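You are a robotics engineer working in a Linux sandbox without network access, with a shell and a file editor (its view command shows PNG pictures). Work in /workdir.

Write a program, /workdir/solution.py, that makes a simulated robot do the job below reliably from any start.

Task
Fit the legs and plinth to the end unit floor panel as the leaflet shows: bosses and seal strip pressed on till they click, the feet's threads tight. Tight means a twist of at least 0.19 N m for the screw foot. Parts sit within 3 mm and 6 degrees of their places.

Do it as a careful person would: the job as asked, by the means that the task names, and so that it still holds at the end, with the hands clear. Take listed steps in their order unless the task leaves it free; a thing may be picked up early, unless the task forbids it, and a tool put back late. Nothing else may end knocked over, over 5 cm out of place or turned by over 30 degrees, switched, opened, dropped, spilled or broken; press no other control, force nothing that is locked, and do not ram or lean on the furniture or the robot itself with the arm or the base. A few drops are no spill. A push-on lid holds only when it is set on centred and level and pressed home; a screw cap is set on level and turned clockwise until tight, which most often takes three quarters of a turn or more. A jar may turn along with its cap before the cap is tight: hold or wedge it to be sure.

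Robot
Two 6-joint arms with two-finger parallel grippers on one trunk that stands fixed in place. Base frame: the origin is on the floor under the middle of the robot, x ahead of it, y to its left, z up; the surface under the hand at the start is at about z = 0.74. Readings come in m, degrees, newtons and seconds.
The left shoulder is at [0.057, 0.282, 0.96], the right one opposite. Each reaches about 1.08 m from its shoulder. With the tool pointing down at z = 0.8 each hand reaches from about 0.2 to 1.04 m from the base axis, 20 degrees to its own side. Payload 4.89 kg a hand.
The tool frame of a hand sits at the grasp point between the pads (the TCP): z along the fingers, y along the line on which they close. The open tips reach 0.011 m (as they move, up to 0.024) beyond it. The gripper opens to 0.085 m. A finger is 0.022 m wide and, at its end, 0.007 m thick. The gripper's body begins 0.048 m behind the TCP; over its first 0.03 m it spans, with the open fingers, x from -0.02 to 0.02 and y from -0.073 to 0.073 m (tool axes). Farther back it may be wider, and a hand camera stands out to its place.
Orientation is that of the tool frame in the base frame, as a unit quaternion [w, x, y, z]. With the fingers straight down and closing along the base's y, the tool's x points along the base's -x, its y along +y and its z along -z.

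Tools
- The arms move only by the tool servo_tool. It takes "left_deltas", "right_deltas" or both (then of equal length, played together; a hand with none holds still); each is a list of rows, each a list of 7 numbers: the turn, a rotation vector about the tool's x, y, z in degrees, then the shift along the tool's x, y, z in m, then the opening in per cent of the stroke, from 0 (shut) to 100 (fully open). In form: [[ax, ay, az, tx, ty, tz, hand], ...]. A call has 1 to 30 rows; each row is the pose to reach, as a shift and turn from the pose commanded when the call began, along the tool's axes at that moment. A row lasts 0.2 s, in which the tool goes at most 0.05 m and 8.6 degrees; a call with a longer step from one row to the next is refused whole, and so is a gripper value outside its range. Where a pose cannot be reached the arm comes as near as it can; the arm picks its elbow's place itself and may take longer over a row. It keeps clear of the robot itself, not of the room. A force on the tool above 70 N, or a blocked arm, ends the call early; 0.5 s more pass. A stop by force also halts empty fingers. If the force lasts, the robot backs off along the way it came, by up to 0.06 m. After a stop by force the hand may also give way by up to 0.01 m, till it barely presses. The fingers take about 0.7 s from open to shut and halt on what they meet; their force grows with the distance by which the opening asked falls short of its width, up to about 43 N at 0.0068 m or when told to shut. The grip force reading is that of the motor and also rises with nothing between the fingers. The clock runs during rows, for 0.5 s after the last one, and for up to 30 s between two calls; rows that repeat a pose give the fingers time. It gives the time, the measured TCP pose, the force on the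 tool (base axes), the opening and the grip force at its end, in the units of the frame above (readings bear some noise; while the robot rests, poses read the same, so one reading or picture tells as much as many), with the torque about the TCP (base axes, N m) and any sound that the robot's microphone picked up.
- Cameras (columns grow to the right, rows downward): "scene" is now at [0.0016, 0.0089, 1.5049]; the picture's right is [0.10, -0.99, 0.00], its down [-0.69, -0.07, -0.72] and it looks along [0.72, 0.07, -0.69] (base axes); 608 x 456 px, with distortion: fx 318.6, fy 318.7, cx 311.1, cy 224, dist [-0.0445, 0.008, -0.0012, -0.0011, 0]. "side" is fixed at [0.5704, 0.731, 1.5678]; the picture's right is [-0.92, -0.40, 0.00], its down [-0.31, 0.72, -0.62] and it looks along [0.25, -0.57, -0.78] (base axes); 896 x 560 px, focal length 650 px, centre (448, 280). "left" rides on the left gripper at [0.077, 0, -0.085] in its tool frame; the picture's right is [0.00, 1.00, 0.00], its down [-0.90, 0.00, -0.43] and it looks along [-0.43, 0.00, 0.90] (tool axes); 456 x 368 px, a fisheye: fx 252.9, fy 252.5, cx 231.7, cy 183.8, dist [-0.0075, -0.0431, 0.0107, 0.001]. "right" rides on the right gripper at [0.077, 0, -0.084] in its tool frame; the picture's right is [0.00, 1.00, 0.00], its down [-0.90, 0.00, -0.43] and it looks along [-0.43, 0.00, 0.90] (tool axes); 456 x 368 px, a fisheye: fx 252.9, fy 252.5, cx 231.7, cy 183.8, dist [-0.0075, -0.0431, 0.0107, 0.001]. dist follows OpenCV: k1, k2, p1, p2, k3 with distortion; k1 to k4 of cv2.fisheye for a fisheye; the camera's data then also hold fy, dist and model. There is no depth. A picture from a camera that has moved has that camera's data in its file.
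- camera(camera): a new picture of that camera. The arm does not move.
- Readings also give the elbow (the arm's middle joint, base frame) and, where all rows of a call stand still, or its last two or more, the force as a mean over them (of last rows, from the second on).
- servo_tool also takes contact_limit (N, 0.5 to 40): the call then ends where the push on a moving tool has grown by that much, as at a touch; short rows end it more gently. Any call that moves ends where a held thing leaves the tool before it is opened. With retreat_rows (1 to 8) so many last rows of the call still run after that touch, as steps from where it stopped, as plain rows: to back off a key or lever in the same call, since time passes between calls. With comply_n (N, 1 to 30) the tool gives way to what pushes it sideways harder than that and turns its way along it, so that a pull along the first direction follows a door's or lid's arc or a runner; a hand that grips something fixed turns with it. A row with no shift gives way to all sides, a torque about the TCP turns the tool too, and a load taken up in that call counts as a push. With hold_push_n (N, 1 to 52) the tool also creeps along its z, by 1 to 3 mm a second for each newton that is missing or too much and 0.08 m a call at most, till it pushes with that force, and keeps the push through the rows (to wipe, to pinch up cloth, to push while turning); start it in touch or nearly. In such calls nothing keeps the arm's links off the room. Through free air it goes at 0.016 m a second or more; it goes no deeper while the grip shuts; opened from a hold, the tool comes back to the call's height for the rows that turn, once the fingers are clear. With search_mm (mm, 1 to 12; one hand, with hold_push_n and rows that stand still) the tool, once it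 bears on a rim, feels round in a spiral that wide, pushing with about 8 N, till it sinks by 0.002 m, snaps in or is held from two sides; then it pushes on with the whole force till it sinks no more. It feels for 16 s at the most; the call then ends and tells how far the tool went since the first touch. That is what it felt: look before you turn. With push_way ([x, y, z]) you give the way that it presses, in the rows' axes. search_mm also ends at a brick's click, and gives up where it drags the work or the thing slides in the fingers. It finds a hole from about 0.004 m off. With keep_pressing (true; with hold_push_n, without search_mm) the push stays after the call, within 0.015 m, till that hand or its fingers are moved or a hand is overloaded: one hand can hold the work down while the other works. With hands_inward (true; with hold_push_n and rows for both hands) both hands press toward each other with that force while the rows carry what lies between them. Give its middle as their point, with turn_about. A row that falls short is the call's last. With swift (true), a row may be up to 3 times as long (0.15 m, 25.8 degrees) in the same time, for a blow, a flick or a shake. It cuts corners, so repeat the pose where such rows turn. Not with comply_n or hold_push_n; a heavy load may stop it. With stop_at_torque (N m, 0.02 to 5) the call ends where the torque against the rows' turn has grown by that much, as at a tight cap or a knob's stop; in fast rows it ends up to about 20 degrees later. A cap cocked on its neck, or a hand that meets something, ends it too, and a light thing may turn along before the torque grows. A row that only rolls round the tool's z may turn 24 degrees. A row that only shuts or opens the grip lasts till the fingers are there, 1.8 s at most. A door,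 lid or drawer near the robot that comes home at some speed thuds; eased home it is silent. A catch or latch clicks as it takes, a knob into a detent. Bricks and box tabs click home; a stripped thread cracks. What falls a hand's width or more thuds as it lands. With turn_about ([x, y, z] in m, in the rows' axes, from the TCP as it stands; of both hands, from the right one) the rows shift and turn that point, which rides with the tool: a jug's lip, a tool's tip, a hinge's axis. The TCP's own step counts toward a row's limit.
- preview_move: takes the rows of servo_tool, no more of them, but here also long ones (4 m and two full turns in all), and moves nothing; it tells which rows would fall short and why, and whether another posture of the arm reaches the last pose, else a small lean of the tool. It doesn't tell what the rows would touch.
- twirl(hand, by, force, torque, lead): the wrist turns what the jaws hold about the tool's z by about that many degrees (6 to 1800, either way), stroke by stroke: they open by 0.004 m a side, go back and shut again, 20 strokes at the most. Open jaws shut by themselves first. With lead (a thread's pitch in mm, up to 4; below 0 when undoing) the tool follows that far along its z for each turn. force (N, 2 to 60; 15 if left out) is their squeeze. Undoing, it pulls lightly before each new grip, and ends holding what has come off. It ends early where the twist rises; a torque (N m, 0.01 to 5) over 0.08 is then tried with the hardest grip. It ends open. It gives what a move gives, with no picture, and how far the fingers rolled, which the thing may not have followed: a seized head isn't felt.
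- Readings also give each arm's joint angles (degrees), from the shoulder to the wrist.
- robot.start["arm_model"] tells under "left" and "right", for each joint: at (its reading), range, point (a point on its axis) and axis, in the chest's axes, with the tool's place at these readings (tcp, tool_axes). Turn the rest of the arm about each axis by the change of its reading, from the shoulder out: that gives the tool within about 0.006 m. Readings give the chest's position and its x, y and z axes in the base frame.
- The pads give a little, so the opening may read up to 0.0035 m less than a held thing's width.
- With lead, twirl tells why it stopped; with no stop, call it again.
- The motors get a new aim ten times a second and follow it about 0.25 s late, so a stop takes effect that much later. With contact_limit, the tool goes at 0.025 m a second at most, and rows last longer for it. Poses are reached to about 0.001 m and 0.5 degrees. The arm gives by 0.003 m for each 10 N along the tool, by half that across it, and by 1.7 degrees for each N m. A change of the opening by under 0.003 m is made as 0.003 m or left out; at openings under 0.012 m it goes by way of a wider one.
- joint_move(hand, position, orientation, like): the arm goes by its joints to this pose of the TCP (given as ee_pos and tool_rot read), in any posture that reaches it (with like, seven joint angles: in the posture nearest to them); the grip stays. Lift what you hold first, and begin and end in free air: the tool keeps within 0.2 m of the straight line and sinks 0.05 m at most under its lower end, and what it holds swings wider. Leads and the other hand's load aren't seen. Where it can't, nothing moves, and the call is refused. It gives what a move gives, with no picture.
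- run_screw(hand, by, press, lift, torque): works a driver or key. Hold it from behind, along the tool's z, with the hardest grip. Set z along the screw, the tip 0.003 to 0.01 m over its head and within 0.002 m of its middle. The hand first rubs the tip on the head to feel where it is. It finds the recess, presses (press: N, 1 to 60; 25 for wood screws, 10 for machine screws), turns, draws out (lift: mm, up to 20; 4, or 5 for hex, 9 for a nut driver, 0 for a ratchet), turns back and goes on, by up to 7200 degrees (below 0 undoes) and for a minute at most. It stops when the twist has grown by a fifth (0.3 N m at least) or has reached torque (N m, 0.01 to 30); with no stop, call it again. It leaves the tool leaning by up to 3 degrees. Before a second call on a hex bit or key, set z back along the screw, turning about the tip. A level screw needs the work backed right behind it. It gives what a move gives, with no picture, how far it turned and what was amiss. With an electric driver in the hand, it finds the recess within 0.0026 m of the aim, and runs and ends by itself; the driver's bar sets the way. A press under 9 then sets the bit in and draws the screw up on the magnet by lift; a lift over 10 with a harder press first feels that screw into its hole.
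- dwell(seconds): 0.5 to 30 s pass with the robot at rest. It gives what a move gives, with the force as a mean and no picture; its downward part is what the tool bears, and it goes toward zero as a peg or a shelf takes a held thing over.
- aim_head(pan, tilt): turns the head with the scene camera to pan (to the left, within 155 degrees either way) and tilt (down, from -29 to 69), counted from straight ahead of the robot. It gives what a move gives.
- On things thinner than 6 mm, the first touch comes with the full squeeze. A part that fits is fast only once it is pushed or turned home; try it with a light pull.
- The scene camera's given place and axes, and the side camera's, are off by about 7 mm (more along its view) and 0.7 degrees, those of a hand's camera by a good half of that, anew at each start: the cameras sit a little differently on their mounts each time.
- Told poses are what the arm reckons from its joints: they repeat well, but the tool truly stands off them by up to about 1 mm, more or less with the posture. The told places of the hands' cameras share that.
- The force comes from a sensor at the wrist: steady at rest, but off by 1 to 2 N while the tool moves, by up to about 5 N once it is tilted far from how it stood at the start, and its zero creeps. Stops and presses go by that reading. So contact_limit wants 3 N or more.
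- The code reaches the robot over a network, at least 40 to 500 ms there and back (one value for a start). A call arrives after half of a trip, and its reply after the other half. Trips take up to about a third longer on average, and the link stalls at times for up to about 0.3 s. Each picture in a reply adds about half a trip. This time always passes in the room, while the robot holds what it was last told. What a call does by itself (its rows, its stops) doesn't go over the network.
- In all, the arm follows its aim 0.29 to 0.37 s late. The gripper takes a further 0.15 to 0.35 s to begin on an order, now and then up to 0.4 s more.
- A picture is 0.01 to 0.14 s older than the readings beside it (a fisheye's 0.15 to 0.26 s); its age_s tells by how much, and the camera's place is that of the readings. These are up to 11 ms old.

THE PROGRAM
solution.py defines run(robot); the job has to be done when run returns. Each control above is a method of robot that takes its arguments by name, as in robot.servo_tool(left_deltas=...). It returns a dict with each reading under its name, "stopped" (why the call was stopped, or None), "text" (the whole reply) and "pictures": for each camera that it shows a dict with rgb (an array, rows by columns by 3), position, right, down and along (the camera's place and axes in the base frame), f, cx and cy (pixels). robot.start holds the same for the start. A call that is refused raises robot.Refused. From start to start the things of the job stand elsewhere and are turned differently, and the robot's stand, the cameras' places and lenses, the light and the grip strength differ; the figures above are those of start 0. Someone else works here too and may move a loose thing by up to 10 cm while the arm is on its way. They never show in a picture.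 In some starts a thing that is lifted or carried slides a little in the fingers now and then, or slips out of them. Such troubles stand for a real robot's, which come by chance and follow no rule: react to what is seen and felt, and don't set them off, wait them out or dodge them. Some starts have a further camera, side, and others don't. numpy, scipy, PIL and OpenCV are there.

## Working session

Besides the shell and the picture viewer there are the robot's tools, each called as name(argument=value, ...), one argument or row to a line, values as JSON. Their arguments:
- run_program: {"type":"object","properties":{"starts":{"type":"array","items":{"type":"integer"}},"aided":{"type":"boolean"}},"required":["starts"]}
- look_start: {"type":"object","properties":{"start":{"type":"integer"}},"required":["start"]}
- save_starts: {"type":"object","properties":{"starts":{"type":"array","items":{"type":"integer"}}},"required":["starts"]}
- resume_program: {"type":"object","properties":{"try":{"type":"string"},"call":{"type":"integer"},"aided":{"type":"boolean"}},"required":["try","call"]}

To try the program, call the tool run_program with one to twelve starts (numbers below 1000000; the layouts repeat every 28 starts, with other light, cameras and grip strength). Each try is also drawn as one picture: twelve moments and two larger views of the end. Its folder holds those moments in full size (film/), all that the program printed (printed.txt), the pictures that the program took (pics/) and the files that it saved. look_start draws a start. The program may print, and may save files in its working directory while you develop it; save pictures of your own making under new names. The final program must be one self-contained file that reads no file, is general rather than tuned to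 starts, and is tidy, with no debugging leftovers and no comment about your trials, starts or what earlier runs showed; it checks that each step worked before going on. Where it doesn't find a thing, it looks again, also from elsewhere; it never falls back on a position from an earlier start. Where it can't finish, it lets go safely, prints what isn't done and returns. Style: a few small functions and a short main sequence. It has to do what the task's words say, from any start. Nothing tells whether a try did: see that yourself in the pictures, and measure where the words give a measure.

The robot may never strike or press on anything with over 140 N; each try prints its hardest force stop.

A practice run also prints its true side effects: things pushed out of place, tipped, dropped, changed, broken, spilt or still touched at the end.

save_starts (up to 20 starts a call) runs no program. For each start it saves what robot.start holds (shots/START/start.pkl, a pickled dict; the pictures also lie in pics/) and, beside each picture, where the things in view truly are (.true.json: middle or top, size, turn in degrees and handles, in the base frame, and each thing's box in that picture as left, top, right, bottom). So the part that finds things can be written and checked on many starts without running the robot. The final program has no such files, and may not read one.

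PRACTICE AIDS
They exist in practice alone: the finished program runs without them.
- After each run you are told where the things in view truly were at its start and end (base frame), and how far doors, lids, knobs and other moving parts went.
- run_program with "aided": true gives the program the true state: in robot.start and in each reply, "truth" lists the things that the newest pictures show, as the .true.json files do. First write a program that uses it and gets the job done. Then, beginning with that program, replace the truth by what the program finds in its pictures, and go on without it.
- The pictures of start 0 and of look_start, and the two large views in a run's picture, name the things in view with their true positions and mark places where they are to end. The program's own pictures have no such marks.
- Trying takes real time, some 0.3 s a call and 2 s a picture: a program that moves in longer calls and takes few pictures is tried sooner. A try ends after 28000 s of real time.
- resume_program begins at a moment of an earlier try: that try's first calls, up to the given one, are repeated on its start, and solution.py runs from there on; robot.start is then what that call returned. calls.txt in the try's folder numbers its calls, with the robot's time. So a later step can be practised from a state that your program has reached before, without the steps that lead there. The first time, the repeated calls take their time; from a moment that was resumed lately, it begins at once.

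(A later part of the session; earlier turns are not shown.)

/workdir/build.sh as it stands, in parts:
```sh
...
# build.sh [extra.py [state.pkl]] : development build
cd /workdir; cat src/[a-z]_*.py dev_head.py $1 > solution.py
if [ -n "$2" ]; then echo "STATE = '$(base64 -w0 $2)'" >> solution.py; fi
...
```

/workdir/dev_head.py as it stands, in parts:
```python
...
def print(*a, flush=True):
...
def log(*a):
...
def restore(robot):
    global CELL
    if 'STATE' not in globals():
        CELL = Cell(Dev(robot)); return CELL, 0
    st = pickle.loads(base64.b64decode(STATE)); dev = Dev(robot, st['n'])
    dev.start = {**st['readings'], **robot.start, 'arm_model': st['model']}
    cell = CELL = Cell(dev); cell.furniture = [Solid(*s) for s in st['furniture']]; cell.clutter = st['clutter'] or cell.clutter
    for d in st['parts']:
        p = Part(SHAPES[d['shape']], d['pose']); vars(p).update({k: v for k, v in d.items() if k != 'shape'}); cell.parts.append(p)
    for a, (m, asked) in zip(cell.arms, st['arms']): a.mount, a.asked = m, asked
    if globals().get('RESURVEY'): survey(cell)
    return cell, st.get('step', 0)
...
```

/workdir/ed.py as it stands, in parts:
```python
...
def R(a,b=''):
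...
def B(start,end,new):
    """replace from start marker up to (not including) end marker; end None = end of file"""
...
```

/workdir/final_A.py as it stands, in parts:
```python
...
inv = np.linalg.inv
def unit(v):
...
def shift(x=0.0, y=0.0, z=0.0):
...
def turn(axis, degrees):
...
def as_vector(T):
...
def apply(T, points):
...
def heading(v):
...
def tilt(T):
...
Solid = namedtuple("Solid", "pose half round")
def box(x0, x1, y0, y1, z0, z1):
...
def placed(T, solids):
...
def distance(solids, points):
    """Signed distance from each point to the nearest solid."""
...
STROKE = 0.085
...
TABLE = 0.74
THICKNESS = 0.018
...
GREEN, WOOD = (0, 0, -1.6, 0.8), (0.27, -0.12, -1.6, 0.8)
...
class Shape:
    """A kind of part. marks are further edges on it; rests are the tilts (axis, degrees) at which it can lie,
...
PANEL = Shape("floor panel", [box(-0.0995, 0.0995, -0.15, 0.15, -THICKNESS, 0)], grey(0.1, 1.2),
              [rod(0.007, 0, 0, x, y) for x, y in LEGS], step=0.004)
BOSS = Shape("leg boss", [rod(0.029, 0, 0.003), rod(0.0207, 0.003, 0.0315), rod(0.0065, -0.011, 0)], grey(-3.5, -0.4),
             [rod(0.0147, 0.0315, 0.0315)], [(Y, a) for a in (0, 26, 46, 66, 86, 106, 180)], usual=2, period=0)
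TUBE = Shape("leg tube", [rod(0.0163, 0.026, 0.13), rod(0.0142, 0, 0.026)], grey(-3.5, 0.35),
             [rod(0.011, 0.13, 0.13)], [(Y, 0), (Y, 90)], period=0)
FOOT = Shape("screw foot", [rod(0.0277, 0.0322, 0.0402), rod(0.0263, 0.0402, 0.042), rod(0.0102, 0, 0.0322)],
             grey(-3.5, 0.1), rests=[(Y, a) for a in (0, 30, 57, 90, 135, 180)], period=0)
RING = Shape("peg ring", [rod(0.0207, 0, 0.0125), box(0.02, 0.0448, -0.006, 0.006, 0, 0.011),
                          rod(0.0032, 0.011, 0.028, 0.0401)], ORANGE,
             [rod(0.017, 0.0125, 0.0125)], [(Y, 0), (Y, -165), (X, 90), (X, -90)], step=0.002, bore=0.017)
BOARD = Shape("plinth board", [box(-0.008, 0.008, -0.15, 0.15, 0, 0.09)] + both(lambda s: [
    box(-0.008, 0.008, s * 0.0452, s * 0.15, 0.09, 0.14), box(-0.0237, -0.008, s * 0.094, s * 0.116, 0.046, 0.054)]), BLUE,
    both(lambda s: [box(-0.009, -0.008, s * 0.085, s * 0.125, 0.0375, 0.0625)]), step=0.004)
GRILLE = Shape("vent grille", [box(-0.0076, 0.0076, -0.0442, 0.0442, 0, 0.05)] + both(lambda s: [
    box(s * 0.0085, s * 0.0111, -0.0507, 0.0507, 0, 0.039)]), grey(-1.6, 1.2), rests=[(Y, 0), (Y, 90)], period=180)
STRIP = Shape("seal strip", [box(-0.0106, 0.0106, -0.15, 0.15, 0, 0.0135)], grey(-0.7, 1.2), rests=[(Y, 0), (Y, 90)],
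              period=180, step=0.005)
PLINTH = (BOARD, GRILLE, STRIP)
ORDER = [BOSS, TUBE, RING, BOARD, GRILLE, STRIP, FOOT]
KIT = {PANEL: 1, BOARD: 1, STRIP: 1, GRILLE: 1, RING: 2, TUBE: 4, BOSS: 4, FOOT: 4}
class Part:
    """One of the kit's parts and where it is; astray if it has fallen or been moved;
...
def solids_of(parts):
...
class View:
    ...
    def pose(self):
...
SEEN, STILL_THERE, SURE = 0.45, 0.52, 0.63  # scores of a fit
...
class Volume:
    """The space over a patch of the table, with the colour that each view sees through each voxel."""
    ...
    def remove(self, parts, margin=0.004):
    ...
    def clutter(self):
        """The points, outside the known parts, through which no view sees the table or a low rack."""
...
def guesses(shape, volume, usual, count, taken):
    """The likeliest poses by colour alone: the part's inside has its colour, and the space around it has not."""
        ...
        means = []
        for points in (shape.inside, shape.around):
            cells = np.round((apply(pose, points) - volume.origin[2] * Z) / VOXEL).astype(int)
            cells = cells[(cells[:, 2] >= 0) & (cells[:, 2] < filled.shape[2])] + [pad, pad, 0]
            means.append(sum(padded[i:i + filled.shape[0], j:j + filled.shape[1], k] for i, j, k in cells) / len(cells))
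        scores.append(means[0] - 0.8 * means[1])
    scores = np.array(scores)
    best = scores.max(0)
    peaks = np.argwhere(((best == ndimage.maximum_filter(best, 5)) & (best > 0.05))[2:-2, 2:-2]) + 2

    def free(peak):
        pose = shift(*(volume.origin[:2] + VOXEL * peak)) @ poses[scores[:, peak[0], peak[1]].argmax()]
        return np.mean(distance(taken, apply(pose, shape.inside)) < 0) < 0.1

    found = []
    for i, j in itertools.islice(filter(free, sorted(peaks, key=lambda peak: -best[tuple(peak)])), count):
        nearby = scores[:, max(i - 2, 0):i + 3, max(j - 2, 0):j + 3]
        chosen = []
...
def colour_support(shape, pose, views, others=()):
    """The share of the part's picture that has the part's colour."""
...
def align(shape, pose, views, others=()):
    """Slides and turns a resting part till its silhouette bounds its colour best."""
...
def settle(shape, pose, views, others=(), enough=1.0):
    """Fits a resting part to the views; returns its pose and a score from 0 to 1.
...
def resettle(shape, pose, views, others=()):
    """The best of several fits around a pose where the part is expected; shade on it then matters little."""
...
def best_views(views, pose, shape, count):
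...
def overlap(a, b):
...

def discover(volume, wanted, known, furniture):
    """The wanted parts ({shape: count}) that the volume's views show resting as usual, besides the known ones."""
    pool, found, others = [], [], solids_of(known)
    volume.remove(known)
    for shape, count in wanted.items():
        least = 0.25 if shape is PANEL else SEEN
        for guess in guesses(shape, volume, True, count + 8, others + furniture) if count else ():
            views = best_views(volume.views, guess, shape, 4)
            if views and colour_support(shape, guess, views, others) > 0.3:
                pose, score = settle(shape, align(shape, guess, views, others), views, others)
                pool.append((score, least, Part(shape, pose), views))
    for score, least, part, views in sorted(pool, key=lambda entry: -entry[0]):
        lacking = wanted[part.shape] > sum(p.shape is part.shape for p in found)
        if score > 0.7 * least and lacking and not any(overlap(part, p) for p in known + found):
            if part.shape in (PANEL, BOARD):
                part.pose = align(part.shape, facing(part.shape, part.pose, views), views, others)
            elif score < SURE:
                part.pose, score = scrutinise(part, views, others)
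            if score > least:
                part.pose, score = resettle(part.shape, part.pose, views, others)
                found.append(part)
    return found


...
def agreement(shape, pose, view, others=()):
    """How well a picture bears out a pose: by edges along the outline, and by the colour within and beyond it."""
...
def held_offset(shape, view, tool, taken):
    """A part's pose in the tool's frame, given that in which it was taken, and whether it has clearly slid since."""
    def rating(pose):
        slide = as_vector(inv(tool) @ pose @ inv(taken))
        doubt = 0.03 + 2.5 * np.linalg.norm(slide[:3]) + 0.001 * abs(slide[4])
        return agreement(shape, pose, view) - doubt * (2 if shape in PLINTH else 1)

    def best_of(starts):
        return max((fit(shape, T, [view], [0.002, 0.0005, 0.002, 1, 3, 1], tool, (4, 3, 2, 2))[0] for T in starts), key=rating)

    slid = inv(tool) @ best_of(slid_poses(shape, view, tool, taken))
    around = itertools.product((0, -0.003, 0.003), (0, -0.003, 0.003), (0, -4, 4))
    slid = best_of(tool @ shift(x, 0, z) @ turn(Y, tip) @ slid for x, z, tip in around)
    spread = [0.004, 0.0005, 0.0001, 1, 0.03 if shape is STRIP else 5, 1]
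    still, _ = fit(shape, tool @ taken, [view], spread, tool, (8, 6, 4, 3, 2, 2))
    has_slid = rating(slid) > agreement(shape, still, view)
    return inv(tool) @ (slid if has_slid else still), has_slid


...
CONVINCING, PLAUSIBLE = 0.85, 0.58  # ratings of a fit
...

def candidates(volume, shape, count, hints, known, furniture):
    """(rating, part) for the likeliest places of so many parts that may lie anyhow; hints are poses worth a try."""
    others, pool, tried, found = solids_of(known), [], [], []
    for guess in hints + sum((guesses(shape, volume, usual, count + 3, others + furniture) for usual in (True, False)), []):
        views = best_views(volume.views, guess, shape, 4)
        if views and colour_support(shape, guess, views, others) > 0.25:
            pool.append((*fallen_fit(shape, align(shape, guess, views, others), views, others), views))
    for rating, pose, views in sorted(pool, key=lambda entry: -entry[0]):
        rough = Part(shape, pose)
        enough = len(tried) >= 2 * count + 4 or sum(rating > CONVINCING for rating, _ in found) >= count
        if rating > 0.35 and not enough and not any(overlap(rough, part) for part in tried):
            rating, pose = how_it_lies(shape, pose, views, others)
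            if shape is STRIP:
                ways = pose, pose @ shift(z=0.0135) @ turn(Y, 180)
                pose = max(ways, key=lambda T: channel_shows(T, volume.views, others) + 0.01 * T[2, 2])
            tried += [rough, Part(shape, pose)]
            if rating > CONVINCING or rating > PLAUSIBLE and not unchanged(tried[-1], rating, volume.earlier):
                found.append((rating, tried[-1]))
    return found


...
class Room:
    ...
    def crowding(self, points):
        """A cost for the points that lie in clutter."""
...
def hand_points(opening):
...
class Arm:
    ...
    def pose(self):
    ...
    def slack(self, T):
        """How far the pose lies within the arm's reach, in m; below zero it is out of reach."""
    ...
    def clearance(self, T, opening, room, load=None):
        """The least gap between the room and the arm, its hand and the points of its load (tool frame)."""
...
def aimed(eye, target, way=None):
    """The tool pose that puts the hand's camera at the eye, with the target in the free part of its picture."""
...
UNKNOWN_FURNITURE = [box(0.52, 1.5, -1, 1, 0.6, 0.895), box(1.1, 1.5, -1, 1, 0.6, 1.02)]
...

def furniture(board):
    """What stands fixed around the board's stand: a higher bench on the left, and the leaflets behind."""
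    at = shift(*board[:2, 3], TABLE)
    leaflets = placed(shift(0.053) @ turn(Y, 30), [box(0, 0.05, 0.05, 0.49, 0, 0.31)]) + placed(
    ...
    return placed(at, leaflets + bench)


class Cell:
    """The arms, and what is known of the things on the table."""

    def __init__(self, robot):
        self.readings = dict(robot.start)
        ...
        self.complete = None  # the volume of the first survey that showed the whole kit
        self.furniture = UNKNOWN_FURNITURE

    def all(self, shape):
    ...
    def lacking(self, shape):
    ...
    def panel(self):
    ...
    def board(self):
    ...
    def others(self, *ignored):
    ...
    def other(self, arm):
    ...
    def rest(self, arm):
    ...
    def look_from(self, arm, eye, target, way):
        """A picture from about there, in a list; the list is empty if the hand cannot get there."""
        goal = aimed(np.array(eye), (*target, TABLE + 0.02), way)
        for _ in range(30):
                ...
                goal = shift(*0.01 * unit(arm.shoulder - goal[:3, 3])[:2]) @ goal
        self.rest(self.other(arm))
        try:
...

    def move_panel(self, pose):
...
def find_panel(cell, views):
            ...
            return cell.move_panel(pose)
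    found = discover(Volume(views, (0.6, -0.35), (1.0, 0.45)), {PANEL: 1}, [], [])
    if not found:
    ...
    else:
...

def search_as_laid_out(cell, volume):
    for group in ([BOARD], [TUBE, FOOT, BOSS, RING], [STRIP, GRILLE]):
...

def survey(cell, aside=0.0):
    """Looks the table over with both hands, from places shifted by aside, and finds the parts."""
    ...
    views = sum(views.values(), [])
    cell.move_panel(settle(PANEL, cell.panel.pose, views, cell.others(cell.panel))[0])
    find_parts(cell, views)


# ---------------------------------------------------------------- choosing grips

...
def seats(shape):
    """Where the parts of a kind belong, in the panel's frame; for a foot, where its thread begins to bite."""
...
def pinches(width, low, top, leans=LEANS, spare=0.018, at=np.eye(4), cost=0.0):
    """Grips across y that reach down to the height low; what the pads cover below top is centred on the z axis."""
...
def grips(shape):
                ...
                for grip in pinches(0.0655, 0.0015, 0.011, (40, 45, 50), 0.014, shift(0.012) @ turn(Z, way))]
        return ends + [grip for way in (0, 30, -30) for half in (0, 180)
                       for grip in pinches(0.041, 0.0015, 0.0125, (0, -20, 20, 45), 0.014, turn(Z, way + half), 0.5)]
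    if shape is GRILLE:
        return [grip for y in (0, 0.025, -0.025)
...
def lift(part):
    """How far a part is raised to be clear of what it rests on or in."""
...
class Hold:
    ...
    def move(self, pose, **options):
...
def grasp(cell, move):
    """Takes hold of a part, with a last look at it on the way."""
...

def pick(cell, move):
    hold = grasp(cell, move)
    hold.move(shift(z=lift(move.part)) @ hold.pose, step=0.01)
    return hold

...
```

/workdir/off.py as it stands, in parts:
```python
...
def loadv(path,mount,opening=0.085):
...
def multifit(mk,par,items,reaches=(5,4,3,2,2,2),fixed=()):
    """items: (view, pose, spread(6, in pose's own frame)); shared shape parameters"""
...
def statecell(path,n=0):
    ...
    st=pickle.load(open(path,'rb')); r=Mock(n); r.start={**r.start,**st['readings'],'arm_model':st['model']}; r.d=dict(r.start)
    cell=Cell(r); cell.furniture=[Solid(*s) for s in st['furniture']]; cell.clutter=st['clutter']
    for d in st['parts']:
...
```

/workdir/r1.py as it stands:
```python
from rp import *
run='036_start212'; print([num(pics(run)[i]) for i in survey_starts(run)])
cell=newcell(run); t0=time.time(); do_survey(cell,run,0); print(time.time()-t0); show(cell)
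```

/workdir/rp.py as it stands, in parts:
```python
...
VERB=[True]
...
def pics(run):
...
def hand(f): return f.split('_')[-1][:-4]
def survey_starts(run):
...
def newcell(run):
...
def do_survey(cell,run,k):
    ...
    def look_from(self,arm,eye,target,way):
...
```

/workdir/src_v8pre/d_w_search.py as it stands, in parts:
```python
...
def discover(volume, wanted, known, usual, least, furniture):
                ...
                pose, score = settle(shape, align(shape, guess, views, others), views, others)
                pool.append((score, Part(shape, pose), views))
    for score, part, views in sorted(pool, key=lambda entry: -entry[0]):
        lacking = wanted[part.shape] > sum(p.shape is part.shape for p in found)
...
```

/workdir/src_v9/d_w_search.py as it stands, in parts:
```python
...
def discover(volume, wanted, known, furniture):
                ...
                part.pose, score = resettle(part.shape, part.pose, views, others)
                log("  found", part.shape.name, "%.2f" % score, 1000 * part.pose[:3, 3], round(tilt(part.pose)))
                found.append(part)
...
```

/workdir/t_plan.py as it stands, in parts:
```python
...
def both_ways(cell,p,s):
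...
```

```bash
cd /workdir; export OMP_NUM_THREADS=1; cat > r4.py <<'EOF'
from rp import *
VERB[0]=False
run='036_start212'
cell=newcell(run); do_survey(cell,run,0)
fs=pics(run); i=survey_starts(run)[1]
views=[loadv(f,cell.arms[hand(f)=='right'].mount) for f in fs[i:i+12]]
y=cell.panel.pose[1,3]; vol=Volume(views,(0.58, y - 0.5), (1.05, y + 0.44)); vol.remove(cell.parts); others=solids_of(cell.parts)
for g in guesses(GRILLE,vol,True,14,others+cell.furniture):
    v=best_views(views,g,GRILLE,4); p,s=settle(GRILLE,align(GRILLE,g,v,others),v,others)
    print((1000*g[:3,3]).round(),round(heading(g[:3,0])),'col %.2f'%colour_support(GRILLE,g,v,others),(1000*p[:3,3]).round(),'%.2f'%s)
b=cell.board.pose[:2,3]; print(b)
for c in ((0.895,0.325),(0.725,0.325),(0.865,-0.255)):
    for h in (0.082,):
        sh=Shape('r',[box(-h,h,-h,h,0,0.018)],WOOD,step=0.004)
        mk=lambda p: Shape('r',[box(-p['a'],p['a'],-p['b'],p['b'],0,p['h'])],WOOD,step=0.004)
        T=shift(*c,TABLE); vs=best_views(views,T,sh,6)
        for v in vs: v.blockers=v.blockers+others
        _,Ts=multifit(mk,dict(a=0.082,b=0.082,h=0.018),[(v,T,[.0005,.0005,.0001,.01,.01,.1]) for v in vs],reaches=(8,6,5,4,3,2,2))
EOF
python3 r4.py
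```

```text
[590. 370. 740.] 0 col 0.79 [593. 367. 740.] 0.27
[590. 365. 740.] 165 col 0.75 [591. 378. 740.] 0.30
[590. -40. 740.] 0 col 0.83 [590. -40. 740.] 0.32
[580. -45. 740.] 165 col 0.85 [590. -53. 740.] 0.32
[590. 330. 740.] 0 col 0.79 [593. 326. 740.] 0.27
[590. 335. 740.] 165 col 0.78 [593. 339. 740.] 0.25
[590. -70. 740.] 0 col 0.88 [590. -70. 740.] 0.33
[585. -60. 740.] 165 col 0.85 [590. -58. 740.] 0.33
[ 590. -240.  740.] 0 col 0.87 [ 591. -235.  740.] 0.34
[ 580. -245.  740.] 165 col 0.87 [ 592. -253.  740.] 0.31
[590. 280. 740.] 0 col 0.82 [593. 280. 740.] 0.26
[585. 280. 740.] 165 col 0.82 [596. 280. 740.] 0.22
[ 930. -420.  740.] 45 col 0.99 [ 934. -427.  740.] 0.29
[ 935. -410.  740.] 75 col 0.98 [ 945. -404.  740.] 0.38
[ 590. -190.  740.] 0 col 0.88 [ 590. -185.  740.] 0.35
[ 585. -195.  740.] 165 col 0.87 [ 590. -186.  740.] 0.35
[1005.  315.  740.] 0 col 0.80 [1000.  315.  740.] 0.55
[1000.  305.  740.] 165 col 0.80 [1000.  315.  740.] 0.56
[ 590. -360.  740.] 0 col 0.76 [ 591. -360.  740.] 0.32
[ 585. -355.  740.] 165 col 0.75 [ 592. -353.  740.] 0.29
[ 995. -410.  740.] 60 col 0.99 [ 991. -410.  740.] 0.34
[1005. -420.  740.] 30 col 0.98 [1017. -429.  740.] 0.46
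[ 590. -335.  740.] 0 col 0.77 [ 591. -334.  740.] 0.33
[ 590. -345.  740.] 165 col 0.74 [ 594. -335.  740.] 0.25
[590. 100. 740.] 0 col 0.89 [590. 100. 740.] 0.32
[580.  95. 740.] 165 col 0.88 [590.  93. 740.] 0.31
[590.  55. 740.] 0 col 0.83 [590.  65. 740.] 0.27
[580.  45. 740.] 165 col 0.82 [590.  43. 740.] 0.29
[ 0.9831 -0.0501]
med 0.22 {'a': 78.28, 'b': 80.23, 'h': 18.53}
[[-0.44  0.62  0.   -0.   -0.   -0.  ]
 [-0.22  0.41 -0.01 -0.    0.   -0.01]
 [-0.07  0.52  0.01 -0.   -0.    0.01]
 [-0.3   0.29 -0.    0.   -0.   -0.02]
 [ 0.26  0.04  0.01  0.   -0.    0.02]
 [ 0.03  0.59  0.01  0.   -0.    0.01]]
med 0.18 {'a': 78.21, 'b': 80.22, 'h': 18.7}
[[ 0.17  0.46  0.   -0.   -0.   -0.  ]
 [-0.16  0.49  0.02  0.    0.   -0.  ]
 [-0.06  0.56  0.    0.   -0.    0.01]
 [-0.08  0.57  0.01  0.    0.    0.01]
 [-0.17  0.53 -0.01  0.   -0.    0.  ]
 [ 0.32 -0.09 -0.    0.    0.    0.  ]]
med 0.14 {'a': 78.2, 'b': 80.22, 'h': 17.8}
[[ 0.47 -0.64  0.    0.    0.    0.  ]
 [-0.23 -0.25  0.01 -0.    0.   -0.01]
 [ 0.27 -0.37  0.01 -0.    0.    0.02]
 [ 0.32 -0.68  0.01 -0.    0.   -0.  ]
 [-0.17  0.23 -0.01 -0.   -0.   -0.  ]
 [-0.04  0.01 -0.   -0.   -0.    0.01]]
```

```bash
cd /workdir; export OMP_NUM_THREADS=1; rm -rf src_A; cp -r src src_A; python3 - <<'EOF'
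from ed import *
# --- search
R('''    peaks = np.argwhere(((best == ndimage.maximum_filter(best, 5)) & (best > 0.05))[2:-2, 2:-2]) + 2
''','''    peaks = np.argwhere(((best == ndimage.maximum_filter(best, 5)) & (best > 0.05))[4:-2, 2:-2]) + [4, 2]
''')
R('''def discover(volume, wanted, known, furniture):''','''def discover(volume, wanted, known, backdrop, least=SEEN):''')
R('''        least = 0.25 if shape is PANEL else SEEN
        for guess in guesses(shape, volume, True, count + 8, others + furniture) if count else ():''','''        for guess in guesses(shape, volume, True, count + 12, others + backdrop) if count else ():''')
R('pool.append((score, least, Part(shape, pose), views))','pool.append((score, Part(shape, pose), views))')
R('for score, least, part, views in sorted(pool','for score, part, views in sorted(pool')
R('''            if score > least:
                part.pose, score = resettle(part.shape, part.pose, views, others)
''','''            part.pose, closer = resettle(part.shape, part.pose, views, others)
            if score > min(least, SEEN) and closer > least:
''')
R('''log("  found", part.shape.name, "%.2f" % score,''','''log("  found", part.shape.name, "%.2f %.2f" % (score, closer),''')
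R('{PANEL: 1}, [], [])','{PANEL: 1}, [], [], 0.25)')
R('def candidates(volume, shape, count, hints, known, furniture):','def candidates(volume, shape, count, hints, known, backdrop):')
R('count + 3, others + furniture)','count + 3, others + backdrop)')
R('rating > CONVINCING or rating > PLAUSIBLE and not unchanged','rating > CONVINCING or rating > SEEN and not unchanged')
B('def furniture(board):','class Cell:','''def backdrop(board):
    """What stands fixed around the board's stand: a higher bench on the left, and the leaflets behind."""
    leaflets = placed(shift(0.053) @ turn(Y, 30), [box(0, 0.05, 0.05, 0.49, 0, 0.31)]) + placed(
        shift(0.04) @ turn(Y, 20), [box(0, 0.1, -0.8, 0.05, 0, 0.2)]) + [box(0.085, 0.4, -0.8, 0.05, 0, 0.28)]
    bench = [box(-0.46, 0.5, 0.52, 1.2, -0.1, 0.14), box(-0.14, 0.5, 0.59, 1.2, 0.14, 0.19), box(0.17, 0.5, 0.52, 1.2, 0.14, 0.35)]
    return placed(shift(*board[:2, 3], TABLE), leaflets + bench)


def racks(board, views, others):
    """The racks that are screwed down beside the board's stand, as far as the pictures bear them out."""
    poses = [shift(*board[:2, 3], TABLE) @ shift(x, y) for x, y in ((-0.088, 0.375), (-0.258, 0.375), (-0.118, -0.205))]
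    fits = [settle(RACK, pose, best_views(views, pose, RACK, 4), others, 0.25) for pose in poses]
    log("  racks", [(round(score, 2), (1000 * (T - pose)[:2, 3]).round(1).tolist()) for (T, score), pose in zip(fits, poses)])
    return solids_of(Part(RACK, pose) for pose, score in fits if score > 0.3)


''')
R('''PLINTH = (BOARD, GRILLE, STRIP)
''','''RACK = Shape("rack", [box(-0.0783, 0.0783, -0.0802, 0.0802, 0, THICKNESS)], WOOD, step=0.005)
PLINTH = (BOARD, GRILLE, STRIP)
''')
R('''        self.furniture = UNKNOWN_FURNITURE
''','''        self.backdrop, self.furniture = [], UNKNOWN_FURNITURE
''')
B('def search_as_laid_out','def survey(','''def search_as_laid_out(cell, volume, least=SEEN):
    for group in ([BOARD], [TUBE, FOOT, BOSS, RING], [STRIP], [GRILLE]):
        cell.parts += discover(volume, {shape: cell.lacking(shape) for shape in group}, cell.parts, cell.backdrop, least)
        if cell.all(BOARD) and not cell.backdrop:
            cell.backdrop = backdrop(cell.board.pose)
    if cell.backdrop and cell.furniture is UNKNOWN_FURNITURE:
        cell.furniture = cell.backdrop + racks(cell.board.pose, volume.views, cell.others())


def search_astray(cell, volume, lost):
    """Searches where something has changed for parts that have fallen or been moved; returns the doubtful places."""
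    volume.remove(cell.parts)
    volume.earlier, rated, doubtful = cell.complete, [], []
    for shape in ORDER:
        if cell.lacking(shape) and shape is not BOARD:
            hints = [part.pose for part in lost if part.shape is shape]
            rated += candidates(volume, shape, cell.lacking(shape), hints, cell.parts, cell.backdrop)
    volume.earlier = None
    for rating, part in sorted(rated, key=lambda entry: -entry[0]):
        if cell.lacking(part.shape) and not any(overlap(part, other) for other in cell.parts):
            if rating < CONVINCING or tilt(part.pose) > 10:
                doubtful.append(part.middle)
            if rating > PLAUSIBLE:
                log("  astray", part.shape.name, "%.2f" % rating, 1000 * part.pose[:3, 3], round(tilt(part.pose)))
                part.astray, part.misses = True, [miss for old in lost for miss in old.misses]
                cell.parts.append(part)
    return doubtful[:3]


def find_parts(cell, views):
    """Keeps the loose parts that are still where they were, and searches for the others; returns the doubtful places."""
    lost, doubtful, y = [], [], cell.panel.pose[1, 3]
    for part in cell.parts[1:]:
        if not part.fitted:
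            part.pose, score = resettle(part.shape, part.pose, best_views(views, part.pose, part.shape, 4), cell.others(part))
            log("  still there?", part.shape.name, "%.2f" % score)
            if score < STILL_THERE or part.astray and cell.complete:
                cell.parts.remove(part)
                lost.append(part)
    if cell.complete:
        volume = Volume(views, *cell.complete.bounds)
        doubtful = search_astray(cell, volume, lost)
        search_as_laid_out(cell, volume, SURE)
    else:
        search_as_laid_out(cell, Volume(views, (0.58, y - 0.5), (1.05, y + 0.44)))
        volume = Volume(views, (0.58, y - 0.58), (1.05, y + 0.44))
    volume.remove(cell.parts)
    cell.clutter = volume.clutter()
    if not cell.complete and len(cell.parts) == sum(KIT.values()):
        volume.remove(cell.parts[1:], 0.012)
        cell.complete, volume.parts = volume, [Part(part.shape, part.pose) for part in cell.parts]
    return doubtful


def look_closely(cell, spot):
    """Pictures of a spot on the table from near by, from three sides."""
    arm, views = cell.arms[int(spot[1] < 0)], []
    for way in (0, 80, -80):
        eye = *(spot[:2] - 0.09 * turn(Z, way)[:2, 0]), TABLE + 0.22
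        views += cell.look_from(arm, eye, spot[:2], way)
    return views


''')
R('''    cell.move_panel(settle(PANEL, cell.panel.pose, views, cell.others(cell.panel))[0])
    find_parts(cell, views)
''','''    cell.move_panel(settle(PANEL, cell.panel.pose, views, cell.others(cell.panel))[0])
    doubtful = find_parts(cell, views)
    if doubtful:
        find_parts(cell, views + [view for spot in doubtful for view in look_closely(cell, spot)])
''')
B('''        goal = aimed(np.array(eye), (*target, TABLE + 0.02), way)''','''        self.rest(self.other(arm))''','''        eye, room = np.array(eye), self.room()
        goal = aimed(eye, (*target, TABLE + 0.02), way)
        for _ in range(40):
            if arm.slack(goal) < 0.003:
                goal = shift(*0.01 * unit(arm.shoulder - goal[:3, 3])[:2]) @ goal
            elif arm.clearance(goal, STROKE, room) < 0.012 or room.crowding(apply(goal, hand_points(STROKE))):
                goal = shift(z=0.01) @ goal
''')
# --- slides
R('''    has_slid = rating(slid) > agreement(shape, still, view)
    return inv(tool) @ (slid if has_slid else still), has_slid
''','''    if rating(slid) < agreement(shape, still, view):
        return inv(tool) @ still, False
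    slide = as_vector(inv(tool) @ slid @ inv(taken))
    return inv(tool) @ slid, np.linalg.norm(slide[:3]) > 0.002 or abs(slide[4]) > 3
''')
# --- ring grip
R('''        return ends + [grip for way in (0, 30, -30) for half in (0, 180)
                       for grip in pinches(0.041, 0.0015, 0.0125, (0, -20, 20, 45), 0.014, turn(Z, way + half), 0.5)]
''','''        across = [grip for way in (0, 30, -30) for half in (0, 180)
                  for grip in pinches(0.041, 0.0015, 0.0125, (0, -20, 20, 45), 0.014, turn(Z, way + half), 0.5)]
        by_its_arm = [grip for half in (0, 180)
                      for grip in pinches(0.012, 0.003, 0.011, (0,), 0.012, shift(0.0345) @ turn(Z, half), 1.5)]
        return ends + across + by_its_arm
''')
R('''def pick(cell, move):
    hold = grasp(cell, move)
    hold.move(shift(z=lift(move.part)) @ hold.pose, step=0.01)
''','''def way_out(cell, hold):
    """The shift that draws a part out from under the rim of another before it is lifted; none if it lies free."""
    room, points = cell.room(hold.part), apply(hold.pose, hold.part.shape.points)
    loose = solids_of(part for part in cell.parts if part not in (hold.part, cell.panel) and not part.fitted)
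    hand = apply(hold.arm.pose, hand_points(hold.grip.width))

    def headroom(aside):
        return min(distance(loose, points + aside + z * Z).min() for z in np.linspace(0.005, lift(hold.part), 6))

    def worth(aside):
        on_the_way = min(distance(room.solids, np.vstack([points, hand]) + share * aside).min() for share in (0.5, 1))
        within_reach = hold.arm.slack(shift(*aside + lift(hold.part) * Z) @ hold.arm.pose) > 0
        return min(headroom(aside), 0.006) - 0.05 * np.linalg.norm(aside) if on_the_way > 0.001 and within_reach else -1

    asides = [length * turn(Z, way)[:3, 0] + 0.002 * Z for length in (0.008, 0.016, 0.028) for way in range(0, 360, 30)]
    best = max(asides, key=worth) if headroom(0) < 0.002 else None
    return best if best is not None and worth(best) > headroom(0) else None


def pick(cell, move):
    hold = grasp(cell, move)
    aside = way_out(cell, hold)
    if aside is not None:
        log("  drawn aside", 1000 * aside)
        hold.move(shift(*aside) @ hold.pose, step=0.005)
    hold.move(shift(z=lift(move.part)) @ hold.pose, step=0.01)
''')
s=open('dev_head.py').read()
s=s.replace("cell.furniture = [Solid(*s) for s in st['furniture']];","cell.furniture = [Solid(*s) for s in st['furniture']]; cell.backdrop = cell.furniture[:6];")
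open('dev_head.py','w').write(s)
s=open('off.py').read()
s=s.replace("cell.furniture=[Solid(*s) for s in st['furniture']];","cell.furniture=[Solid(*s) for s in st['furniture']]; cell.backdrop=cell.furniture[:6];")
open('off.py','w').write(s)
EOF
python3 final.py /tmp/x.py; cat t_plan.py; (python3 r1.py > a.txt 2>&1 &); sed 's/212/216/' r1.py > r1b.py; python3 r1b.py; sleep 5; cat a.txt
```

```text
2026 lines; longest 136
from off import *
from mock import Mock
import time
NAMES={'end unit floor panel':PANEL,'leg boss':BOSS,'leg tube':TUBE,'screw foot':FOOT,'plinth peg ring':RING,'notched plinth board':BOARD,'plinth vent grille':GRILLE}
def truecell(n,rng=None):
    r=Mock(n); cell=Cell(r); rng=rng or np.random.default_rng(n)
    for t in r.start['truth']:
        sh=NAMES[t['name']]; R=turn(Z,t['yaw']+90)@turn(Y,t['tilt']); c=(sh.points.min(0)+sh.points.max(0))/2
        cell.parts.append(Part(sh,shift(*t['centre'])@R@shift(*-c)))
    cell.parts.append(Part(STRIP,shift(cell.panel.pose[0,3]-0.155,cell.panel.pose[1,3],TABLE)))
    B=cell.all(BOARD)[0].pose; cell.furniture=furniture(B)
    cell.parts.append(Part(FOOT,shift(0.906,B[1,3]-0.247,TABLE)))
    if any(overlap(cell.parts[-1],p) for p in cell.parts[:-1]): cell.parts[-1].pose=shift(0.965,B[1,3]-0.13,TABLE)
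    return cell
def lean(m): return round(np.degrees(np.arctan2(m.grip.pose[:3,2]@unit(np.cross(m.grip.pose[:3,1],-Z)),-m.grip.pose[2,2])))
def fmt(m): return f'{m.arm.name[0]}{lean(m)}:{m.cost:.1f}' if m else 'XXX'
def both_ways(cell,p,s):
    m=fitting_move(cell,p,s); o=p.shape.name.split()[-1]+' '+fmt(m)
    if not m or m.cost>5:
        m=stopover_move(cell,p,s,m.cost-1 if m else 20); o+=' park '+fmt(m)
        if m:
            o+=' tip%.0f x%.0f'%(tilt(m.start),1000*(inv(cell.panel.pose)@m.goal)[0,3]); p.pose=m.goal; o+=' then '+fmt(fitting_move(cell,p,s))
    return o
if __name__=='__main__':
  for n in map(int,sys.argv[1:]):
    cell=truecell(n); out=[]; t0=time.time(); P=cell.panel.pose
    for sh in ORDER:
        if sh is TUBE:
            for x in (STRIP,GRILLE): out.append(both_ways(cell,cell.all(x)[0],seats(x)[0]))
        if sh is BOARD: out.append(both_ways(cell,cell.board,seats(sh)[0]))
        o=[]
        for s in seats(sh):
            best=None
            for p in [p for p in cell.all(sh) if not p.fitted]: best=fitting_move(cell,p,s,limit=best.cost if best else 20) or best
            p=best.part if best else p; p.pose=P@s; p.fitted=True; o.append(fmt(best))
        out.append(sh.name.split()[-1]+' '+' '.join(o))
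    print(n,' | '.join(out),round(time.time()-t0),flush=True)
[5, 236, 305, 354, 403, 451]
  found floor panel 0.63 0.64 [805.3 24.3 758.3] 0
  found plinth board 0.66 0.73 [983.4 -99.0 746.0] 0
  found leg tube 0.83 0.84 [777.5 377.6 740.3] 0
  found leg tube 0.76 0.78 [636.2 378.3 740.2] 0
  found screw foot 0.76 0.80 [781.5 -395.0 740.3] 0
  found screw foot 0.75 0.75 [778.5 -202.6 740.3] 0
  found leg boss 0.73 0.80 [854.2 232.6 758.5] 0
  found screw foot 0.72 0.73 [894.4 -197.0 740.4] 0
  found peg ring 0.71 0.84 [671.7 -306.2 740.7] 0
  found leg tube 0.70 0.71 [623.6 275.7 740.2] 0
  found leg tube 0.70 0.74 [684.2 316.7 740.2] 0
  found leg boss 0.70 0.79 [936.3 316.7 758.0] 0
  found peg ring 0.70 0.81 [750.7 -321.1 740.8] 0
  found leg boss 0.68 0.78 [854.3 316.6 758.1] 0
  found leg boss 0.68 0.76 [936.2 232.8 758.4] 0
  found screw foot 0.67 0.77 [906.8 -346.4 740.2] 0
  found seal strip 0.82 0.82 [648.8 -13.7 740.4] 0
  found vent grille 0.69 0.71 [981.3 121.3 739.9] 0
  racks [(np.float64(0.88), [-0.1, -1.3]), (np.float64(0.9), [-0.1, -1.1]), (np.float64(0.89), [0.6, -0.5])]
71.80637669563293
   floor panel [805.  25. 749.] tilt 0 head 0  
   plinth board [983. -99. 813.] tilt 0 head 0  
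   leg tube [777. 378. 806.] tilt 0 head 1  
   leg tube [636. 378. 806.] tilt 0 head -5  
   screw foot [ 782. -395.  773.] tilt 0 head 4  
   screw foot [ 779. -203.  773.] tilt 0 head -7  
   leg boss [854. 233. 768.] tilt 0 head -5  
   screw foot [ 894. -197.  773.] tilt 0 head 9  
   peg ring [ 673. -316.  748.] tilt 0 head -82  
   leg tube [624. 276. 806.] tilt 0 head 4  
   leg tube [684. 317. 806.] tilt 0 head -2  
   leg boss [936. 317. 768.] tilt 0 head 0  
   peg ring [ 750. -311.  748.] tilt 0 head 93  
   leg boss [854. 317. 768.] tilt 0 head 17  
   leg boss [936. 233. 768.] tilt 0 head 8  
   screw foot [ 907. -346.  773.] tilt 0 head -9  
   seal strip [649. -14. 747.] tilt 0 head 177  
   vent grille [981. 121. 762.] tilt 0 head 172  
[5, 55, 194, 419, 459, 498, 538]
  found floor panel 0.61 0.63 [804.5 70.7 758.7] 0
  found plinth board 0.65 0.72 [983.1 -50.1 746.6] 0
  found leg boss 0.76 0.79 [853.8 283.6 758.2] 0
  found leg tube 0.74 0.79 [746.7 421.4 740.0] 0
  found leg tube 0.74 0.76 [623.9 316.4 740.1] 0
  found leg tube 0.74 0.74 [969.9 149.3 740.1] 0
  found screw foot 0.73 0.76 [688.9 -148.0 740.7] 0
  found leg boss 0.71 0.74 [854.0 367.6 758.0] 0
  found screw foot 0.71 0.73 [787.8 -151.1 740.8] 0
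  found leg tube 0.70 0.72 [643.8 420.2 740.1] 0
  found screw foot 0.70 0.76 [906.4 -213.1 740.3] 0
  found leg boss 0.68 0.73 [936.0 284.0 758.2] 0
  found screw foot 0.66 0.77 [906.2 -297.6 740.5] 0
  found peg ring 0.61 0.82 [735.7 -334.8 740.7] 0
  found peg ring 0.58 0.80 [694.1 -237.7 740.8] 0
  found leg boss 0.58 0.65 [953.4 425.3 752.8] 26
  found seal strip 0.81 0.81 [660.3 77.8 740.0] 0
```

```bash
cd /workdir; export OMP_NUM_THREADS=1; tail -22 a.txt | head -4; python3 - <<'EOF'
s=open('t_plan.py').read()
s=s.replace("cell.furniture=furniture(B)","cell.backdrop=backdrop(B); cell.furniture=cell.backdrop+(solids_of(Part(RACK,shift(*B[:2,3],TABLE)@shift(x,y)) for x, y in ((-0.088, 0.375), (-0.258, 0.375), (-0.118, -0.205))) if not os.environ.get('NORACK') else [])").replace("import time","import time,os")
s=s.replace("        if sh is BOARD: out","        if sh is RING:\n            for x in cell.all(RING): out.append(both_ways(cell,x,seats(sh)[0]))\n        if sh is BOARD: out")
open('t_plan.py','w').write(s)
EOF
(python3 t_plan.py 0 1 2 3 4 5 6 7 8 9 10 11 12 13 > p1.txt 2>&1 &); timeout 570 python3 t_plan.py 20 14 15 16 17 18 19 21 22 23 24 25 26 27 > p2.txt 2>&1; cat p1.txt p2.txt
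```

```text
  found seal strip 0.81 0.81 [660.3 77.8 740.0] 0
  found vent grille 0.56 0.69 [1000.4 315.4 739.7] 0
  racks [(np.float64(0.86), [-0.3, 0.7]), (np.float64(0.89), [-0.3, 0.9]), (np.float64(0.88), [0.3, -0.4])]
87.10032939910889
0 boss l0:0.3 l0:0.3 l0:0.3 l0:0.5 | strip XXX park l0:4.2 tip0 x-14 then l0:2.2 | grille l-10:0.9 | tube l0:0.0 l0:0.0 l-10:0.2 l0:0.1 | ring r45:3.5 | ring r45:5.5 park XXX | ring r45:3.5 r45:5.5 | board l35:3.9 | board l35:3.9 | grille l-10:0.9 | strip l0:2.2 | foot l0:0.0 l-10:0.1 r-10:0.1 l-20:1.0 26
1 boss l0:0.3 l-10:0.4 l0:0.3 l-40:2.5 | strip l-20:1.0 | grille l-20:4.3 | tube l0:0.0 l-10:0.1 l0:0.0 l0:0.1 | ring XXX park r0:4.4 tip0 x-60 then r40:3.7 | ring r40:4.6 | ring r40:3.7 r40:4.5 | board r-25:0.9 | board r-25:0.9 | grille l-20:4.3 | strip l-20:1.0 | foot r-20:0.4 r0:0.0 r0:0.1 r0:0.0 32
2 boss l0:0.3 l-20:0.8 l0:0.3 l-10:0.4 | strip r-20:1.1 | grille XXX park l0:4.4 tip20 x-65 then r-20:0.8 | tube l0:0.0 r0:0.0 l0:0.1 l-10:0.2 | ring XXX park r0:4.3 tip0 x-148 then r40:3.7 | ring r40:3.9 | ring r40:3.7 r40:3.9 | board r-20:0.7 | board r-20:0.7 | grille r-20:0.8 | strip r-20:1.1 | foot r-10:0.1 r0:0.0 r0:0.0 r0:0.0 48
3 boss l0:0.3 l0:0.3 l0:0.3 l0:0.3 | strip l-10:0.6 | grille l-10:2.2 | tube l0:0.0 l-10:0.1 l0:0.0 l0:0.1 | ring l40:4.2 | ring l40:3.9 | ring l40:3.9 l40:4.3 | board l-35:2.8 | board l-35:2.8 | grille l-10:2.2 | strip l-10:0.6 | foot l-20:0.4 r-10:0.1 r-10:0.1 r0:0.0 14
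4 boss l0:0.3 l0:0.3 l0:0.3 l-10:0.6 | strip l-10:0.6 | grille l-30:4.2 | tube l0:0.0 l0:0.0 l0:0.1 l0:0.1 | ring l40:3.7 | ring l45:3.9 | ring l40:3.7 l45:3.9 | board l-30:1.1 | board l-30:1.1 | grille l-30:4.2 | strip l-10:0.6 | foot l-20:0.5 r-10:0.1 r-20:0.4 r-10:0.1 15
5 boss l0:0.3 l-10:0.4 l0:0.3 l-10:0.4 | strip r-20:1.2 | grille l-30:4.0 | tube l0:0.0 r-10:0.1 l0:0.0 l0:0.1 | ring l40:4.2 | ring r40:4.0 | ring r40:4.0 l40:4.2 | board r-25:0.9 | board r-25:0.9 | grille l-30:4.0 | strip r-20:1.2 | foot r-20:0.4 r0:0.0 r0:0.0 r0:0.0 14
6 boss l0:0.3 l0:0.3 l0:0.3 l0:0.3 | strip l-10:0.9 | grille l-20:3.6 | tube l0:0.0 l-10:0.1 l0:0.0 l0:0.1 | ring l40:4.0 | ring XXX park r0:6.4 tip0 x-39 then r40:5.8 | ring l40:4.0 r45:5.5 | board r-30:1.2 | board r-30:1.2 | grille l-20:3.6 | strip l-10:0.9 | foot l-10:0.1 r0:0.0 r-10:0.1 r0:0.0 30
7 boss l0:0.3 l0:0.3 l0:0.3 l0:0.3 | strip XXX park l0:4.7 tip0 x-14 then l0:2.2 | grille l-20:1.0 | tube l0:0.0 l0:0.0 l-10:0.2 l0:0.1 | ring r40:4.0 | ring XXX park r0:7.8 tip0 x78 then l40:5.7 | ring r40:4.0 l40:5.8 | board l30:3.4 | board l30:3.4 | grille l-20:1.0 | strip l0:2.2 | foot l0:0.0 l-10:0.1 l-10:0.1 r-50:3.6 26
8 boss l0:0.3 l0:0.3 l0:0.3 l-10:0.4 | strip l-10:0.7 | grille XXX park l-20:1.5 tip0 x-65 then l-10:0.3 | tube l0:0.0 l0:0.0 l0:0.1 l-20:0.4 | ring l40:4.2 | ring l45:3.9 | ring l45:3.9 r45:3.9 | board l-30:1.5 | board l-30:1.5 | grille l-10:0.3 | strip l-10:0.7 | foot l0:0.0 l-10:0.1 r-30:1.0 r-10:0.1 26
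9 boss l0:0.3 l0:0.4 l0:0.3 l0:0.3 | strip r-20:1.9 | grille l30:6.3 park l0:5.1 tip10 x-14 then l-30:2.8 | tube l0:0.0 l-10:0.1 l-20:1.5 l0:0.1 | ring r40:3.9 | ring l40:4.2 | ring r40:3.9 r45:4.4 | board r-30:1.2 | board r-30:1.2 | grille l-30:2.8 | strip r-20:1.9 | foot l-10:0.1 r0:0.0 r-10:0.2 r0:0.0 43
10 boss l0:0.3 l0:0.3 l0:0.3 l0:0.3 | strip l-20:1.3 | grille l-10:1.8 | tube l0:0.0 l-10:0.1 l0:0.0 l0:0.1 | ring l45:6.1 park l0:4.3 tip0 x-187 then l40:3.7 | ring XXX park l0:5.7 tip0 x-100 then l40:5.0 | ring l40:3.7 r45:4.7 | board l-30:2.1 | board l-30:2.1 | grille l-10:1.8 | strip l-20:1.3 | foot l-10:0.1 l-10:0.1 l-20:0.4 r0:0.0 45
11 boss l0:0.3 l-10:0.4 l0:0.3 l-50:5.0 | strip l-20:1.5 | grille XXX park l-20:3.6 tip0 x-14 then l-30:2.7 | tube l0:0.0 l-10:0.1 l0:0.0 l0:0.0 | ring r40:4.2 | ring r40:4.3 | ring r40:4.2 r45:4.0 | board r-30:1.2 | board r-30:1.2 | grille l-30:2.7 | strip l-20:1.5 | foot l-20:0.8 r0:0.0 r-10:0.1 r0:0.0 38
12 boss l0:0.1 l0:0.3 l0:0.3 l0:0.3 | strip l-10:0.7 | grille XXX park l-10:0.6 tip0 x-65 then l-10:0.4 | tube l0:0.0 l0:0.0 l0:0.0 l0:0.1 | ring XXX park r0:5.1 tip0 x-52 then l40:4.4 | ring XXX park r0:4.8 tip0 x-122 then l45:4.1 | ring l45:4.1 l40:4.4 | board l-30:1.9 | board l-30:1.9 | grille l-10:0.4 | strip l-10:0.7 | foot l0:0.0 l-10:0.1 l-30:1.0 r0:0.0 45
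13 boss l0:0.3 l0:0.3 l0:0.3 l-10:0.6 | strip l-10:0.7 | grille l-30:3.0 | tube l0:0.0 l0:0.0 l0:0.1 l0:0.1 | ring l45:5.5 park XXX | ring XXX park r0:4.4 tip0 x-142 then l45:3.9 | ring l45:3.9 l45:5.6 | board l-35:2.9 | board l-35:2.9 | grille l-30:3.0 | strip l-10:0.7 | foot l0:0.0 r-10:0.1 r-20:0.4 r-10:0.1 44
20 boss l0:0.3 l-10:0.4 l0:0.3 l-10:0.4 | strip l-20:1.4 | grille l-30:5.7 park XXX | tube l0:0.0 r-10:0.1 l0:0.1 l0:0.1 | ring XXX park r0:6.3 tip0 x-56 then l40:4.5 | ring r40:4.5 | ring l40:4.5 r45:4.4 | board r-25:0.9 | board r-25:0.9 | grille l-30:5.7 | strip l-20:1.4 | foot r-20:0.4 r0:0.0 r-10:0.1 r0:0.0 51
14 boss l0:0.3 l-20:0.8 l0:0.3 l-10:0.4 | strip r-20:1.1 | grille l-30:4.5 | tube l0:0.0 r0:0.0 r0:0.0 l-10:0.2 | ring r40:3.9 | ring r40:4.0 | ring r40:3.9 r40:3.9 | board r-20:0.7 | board r-20:0.7 | grille l-30:4.5 | strip r-20:1.1 | foot r-10:0.1 r0:0.0 r0:0.0 r0:0.0 15
15 boss l0:0.3 l-10:0.6 l-10:0.6 l-40:3.3 | strip r-20:1.2 | grille XXX park l-20:3.5 tip10 x-65 then r-20:1.0 | tube l0:0.0 r0:0.0 r0:0.0 l0:0.0 | ring r40:4.0 | ring XXX park r0:5.0 tip0 x-53 then r40:4.4 | ring r40:4.0 r40:4.4 | board r-20:0.7 | board r-20:0.7 | grille r-20:1.0 | strip r-20:1.2 | foot r-20:0.4 r0:0.0 r0:0.1 r0:0.0 41
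16 boss l0:0.3 l-10:0.4 l0:0.3 l-50:3.4 | strip l-20:1.1 | grille XXX park l0:6.1 tip20 x-65 then l-20:0.8 | tube l0:0.0 l-10:0.2 l0:0.1 l-20:0.5 | ring XXX park r0:5.0 tip0 x-59 then r40:4.4 | ring r40:4.3 | ring r40:4.3 r40:4.0 | board r-30:1.6 | board r-30:1.6 | grille l-20:0.8 | strip l-20:1.1 | foot l0:0.0 r-10:0.1 r-10:0.1 r0:0.0 43
17 boss l0:0.3 l-10:0.4 l0:0.3 l-10:0.4 | strip l-20:1.3 | grille l-30:2.7 | tube l0:0.0 l-10:0.4 l0:0.1 l0:0.1 | ring XXX park r0:4.3 tip0 x-88 then r40:3.7 | ring l45:3.9 | ring r40:3.7 l40:4.0 | board r-25:0.9 | board r-25:0.9 | grille l-30:2.7 | strip l-20:1.3 | foot r-20:0.4 r0:0.0 r-10:0.1 r0:0.0 30
18 boss l0:0.3 l-10:0.4 l-50:3.3 XXX | strip l-20:1.2 | grille l-30:2.9 | tube l0:0.0 l-10:0.1 l0:0.0 l0:0.1 | ring l40:4.0 | ring r40:3.7 | ring r40:3.7 l40:4.0 | board r-30:1.2 | board r-30:1.2 | grille l-30:2.9 | strip l-20:1.2 | foot l-10:0.1 r0:0.0 r-10:0.1 r0:0.0 15
19 boss l0:0.3 l0:0.3 l0:0.3 l0:0.3 | strip l-10:0.6 | grille l-20:2.2 | tube l0:0.0 l0:0.0 l-10:0.2 l0:0.0 | ring l45:3.9 | ring XXX park l0:4.3 tip0 x-152 then l45:3.8 | ring l45:3.8 l45:3.9 | board l-30:1.1 | board l-30:1.1 | grille l-20:2.2 | strip l-10:0.6 | foot l-10:0.1 r-10:0.1 r-20:0.6 r-10:0.1 28
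21 boss l0:0.3 l0:0.3 l-40:2.7 l-50:3.4 | strip l-20:1.0 | grille XXX park l-10:1.4 tip0 x-65 then l-20:0.7 | tube l0:0.0 l-10:0.1 l0:0.0 l0:0.0 | ring l40:4.4 | ring l45:3.9 | ring l45:3.9 r45:3.9 | board r40:4.1 | board r40:4.1 | grille l-20:0.7 | strip l-20:1.0 | foot l-20:0.4 r-10:0.1 r-20:0.4 r0:0.0 29
22 boss l0:0.3 l0:0.3 l-10:0.7 l0:0.3 | strip XXX park l0:4.1 tip0 x-14 then l0:2.2 | grille l-30:4.5 | tube l0:0.0 l0:0.0 r-10:0.2 l0:0.2 | ring r45:3.8 | ring r45:3.8 | ring r45:3.8 r45:3.8 | board XXX park r-30:2.0 tip0 x90 then l0:0.3 | board l0:0.3 | grille l-30:4.5 | strip l0:2.2 | foot r0:0.0 r-20:0.4 r-10:0.4 r-40:1.8 17
23 boss l0:0.3 l-10:0.4 l0:0.3 l0:0.3 | strip l-20:1.0 | grille r-30:2.5 | tube l0:0.0 l-10:0.1 l0:0.0 l0:0.1 | ring XXX park r0:4.4 tip0 x-80 then l45:3.9 | ring XXX park r0:5.5 tip0 x57 then r40:3.9 | ring r40:3.9 l45:3.9 | board r-30:1.2 | board r-30:1.2 | grille r-30:2.5 | strip l-20:1.0 | foot l-10:0.1 r0:0.0 r-10:0.1 r0:0.0 50
24 boss l0:0.3 l-10:0.4 l0:0.3 l-30:2.9 | strip l-30:2.0 | grille XXX park l-10:6.9 tip10 x-65 then l-30:4.6 | tube l0:0.0 r0:0.0 l0:0.1 l0:0.1 | ring r40:4.1 | ring r40:3.6 | ring r40:3.6 r40:4.1 | board r-25:0.9 | board r-25:0.9 | grille l-30:4.6 | strip l-30:2.0 | foot r-20:0.6 r0:0.0 r-10:0.1 r0:0.0 52
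25 boss l0:0.3 l-10:0.4 l0:0.3 l-40:2.1 | strip l-20:1.0 | grille l-30:5.6 park l-20:1.3 tip0 x-65 then l-20:0.6 | tube l0:0.0 l-10:0.1 l0:0.0 l0:0.1 | ring r45:4.2 | ring r45:4.1 | ring r45:4.1 r45:3.9 | board r-30:2.4 | board r-30:2.4 | grille l-20:0.6 | strip l-20:1.0 | foot l-10:0.1 r-10:0.1 r-10:0.1 r0:0.0 26
26 boss l0:0.3 l-10:0.4 l0:0.3 XXX | strip l-20:1.1 | grille l-30:1.8 | tube l0:0.0 l-10:0.1 l0:0.0 l0:0.1 | ring XXX park l0:4.6 tip0 x-91 then r40:3.8 | ring l40:4.0 | ring r40:3.8 l40:4.0 | board r-30:1.2 | board r-30:1.2 | grille l-30:1.8 | strip l-20:1.1 | foot r-20:0.6 r0:0.0 r-10:0.1 r0:0.0 33
27 boss l0:0.3 l0:0.4 l0:0.3 l0:0.3 | strip l-20:1.0 | grille XXX park l-10:1.0 tip0 x-65 then l-20:0.7 | tube l0:0.0 l-10:0.1 l0:0.0 l0:0.1 | ring XXX park r0:4.4 tip0 x-95 then r40:3.9 | ring r40:3.9 | ring r40:3.9 r45:3.6 | board r-30:1.2 | board r-30:1.2 | grille l-20:0.7 | strip l-20:1.0 | foot l-20:0.8 r0:0.1 r-10:0.1 r0:0.0 37
```

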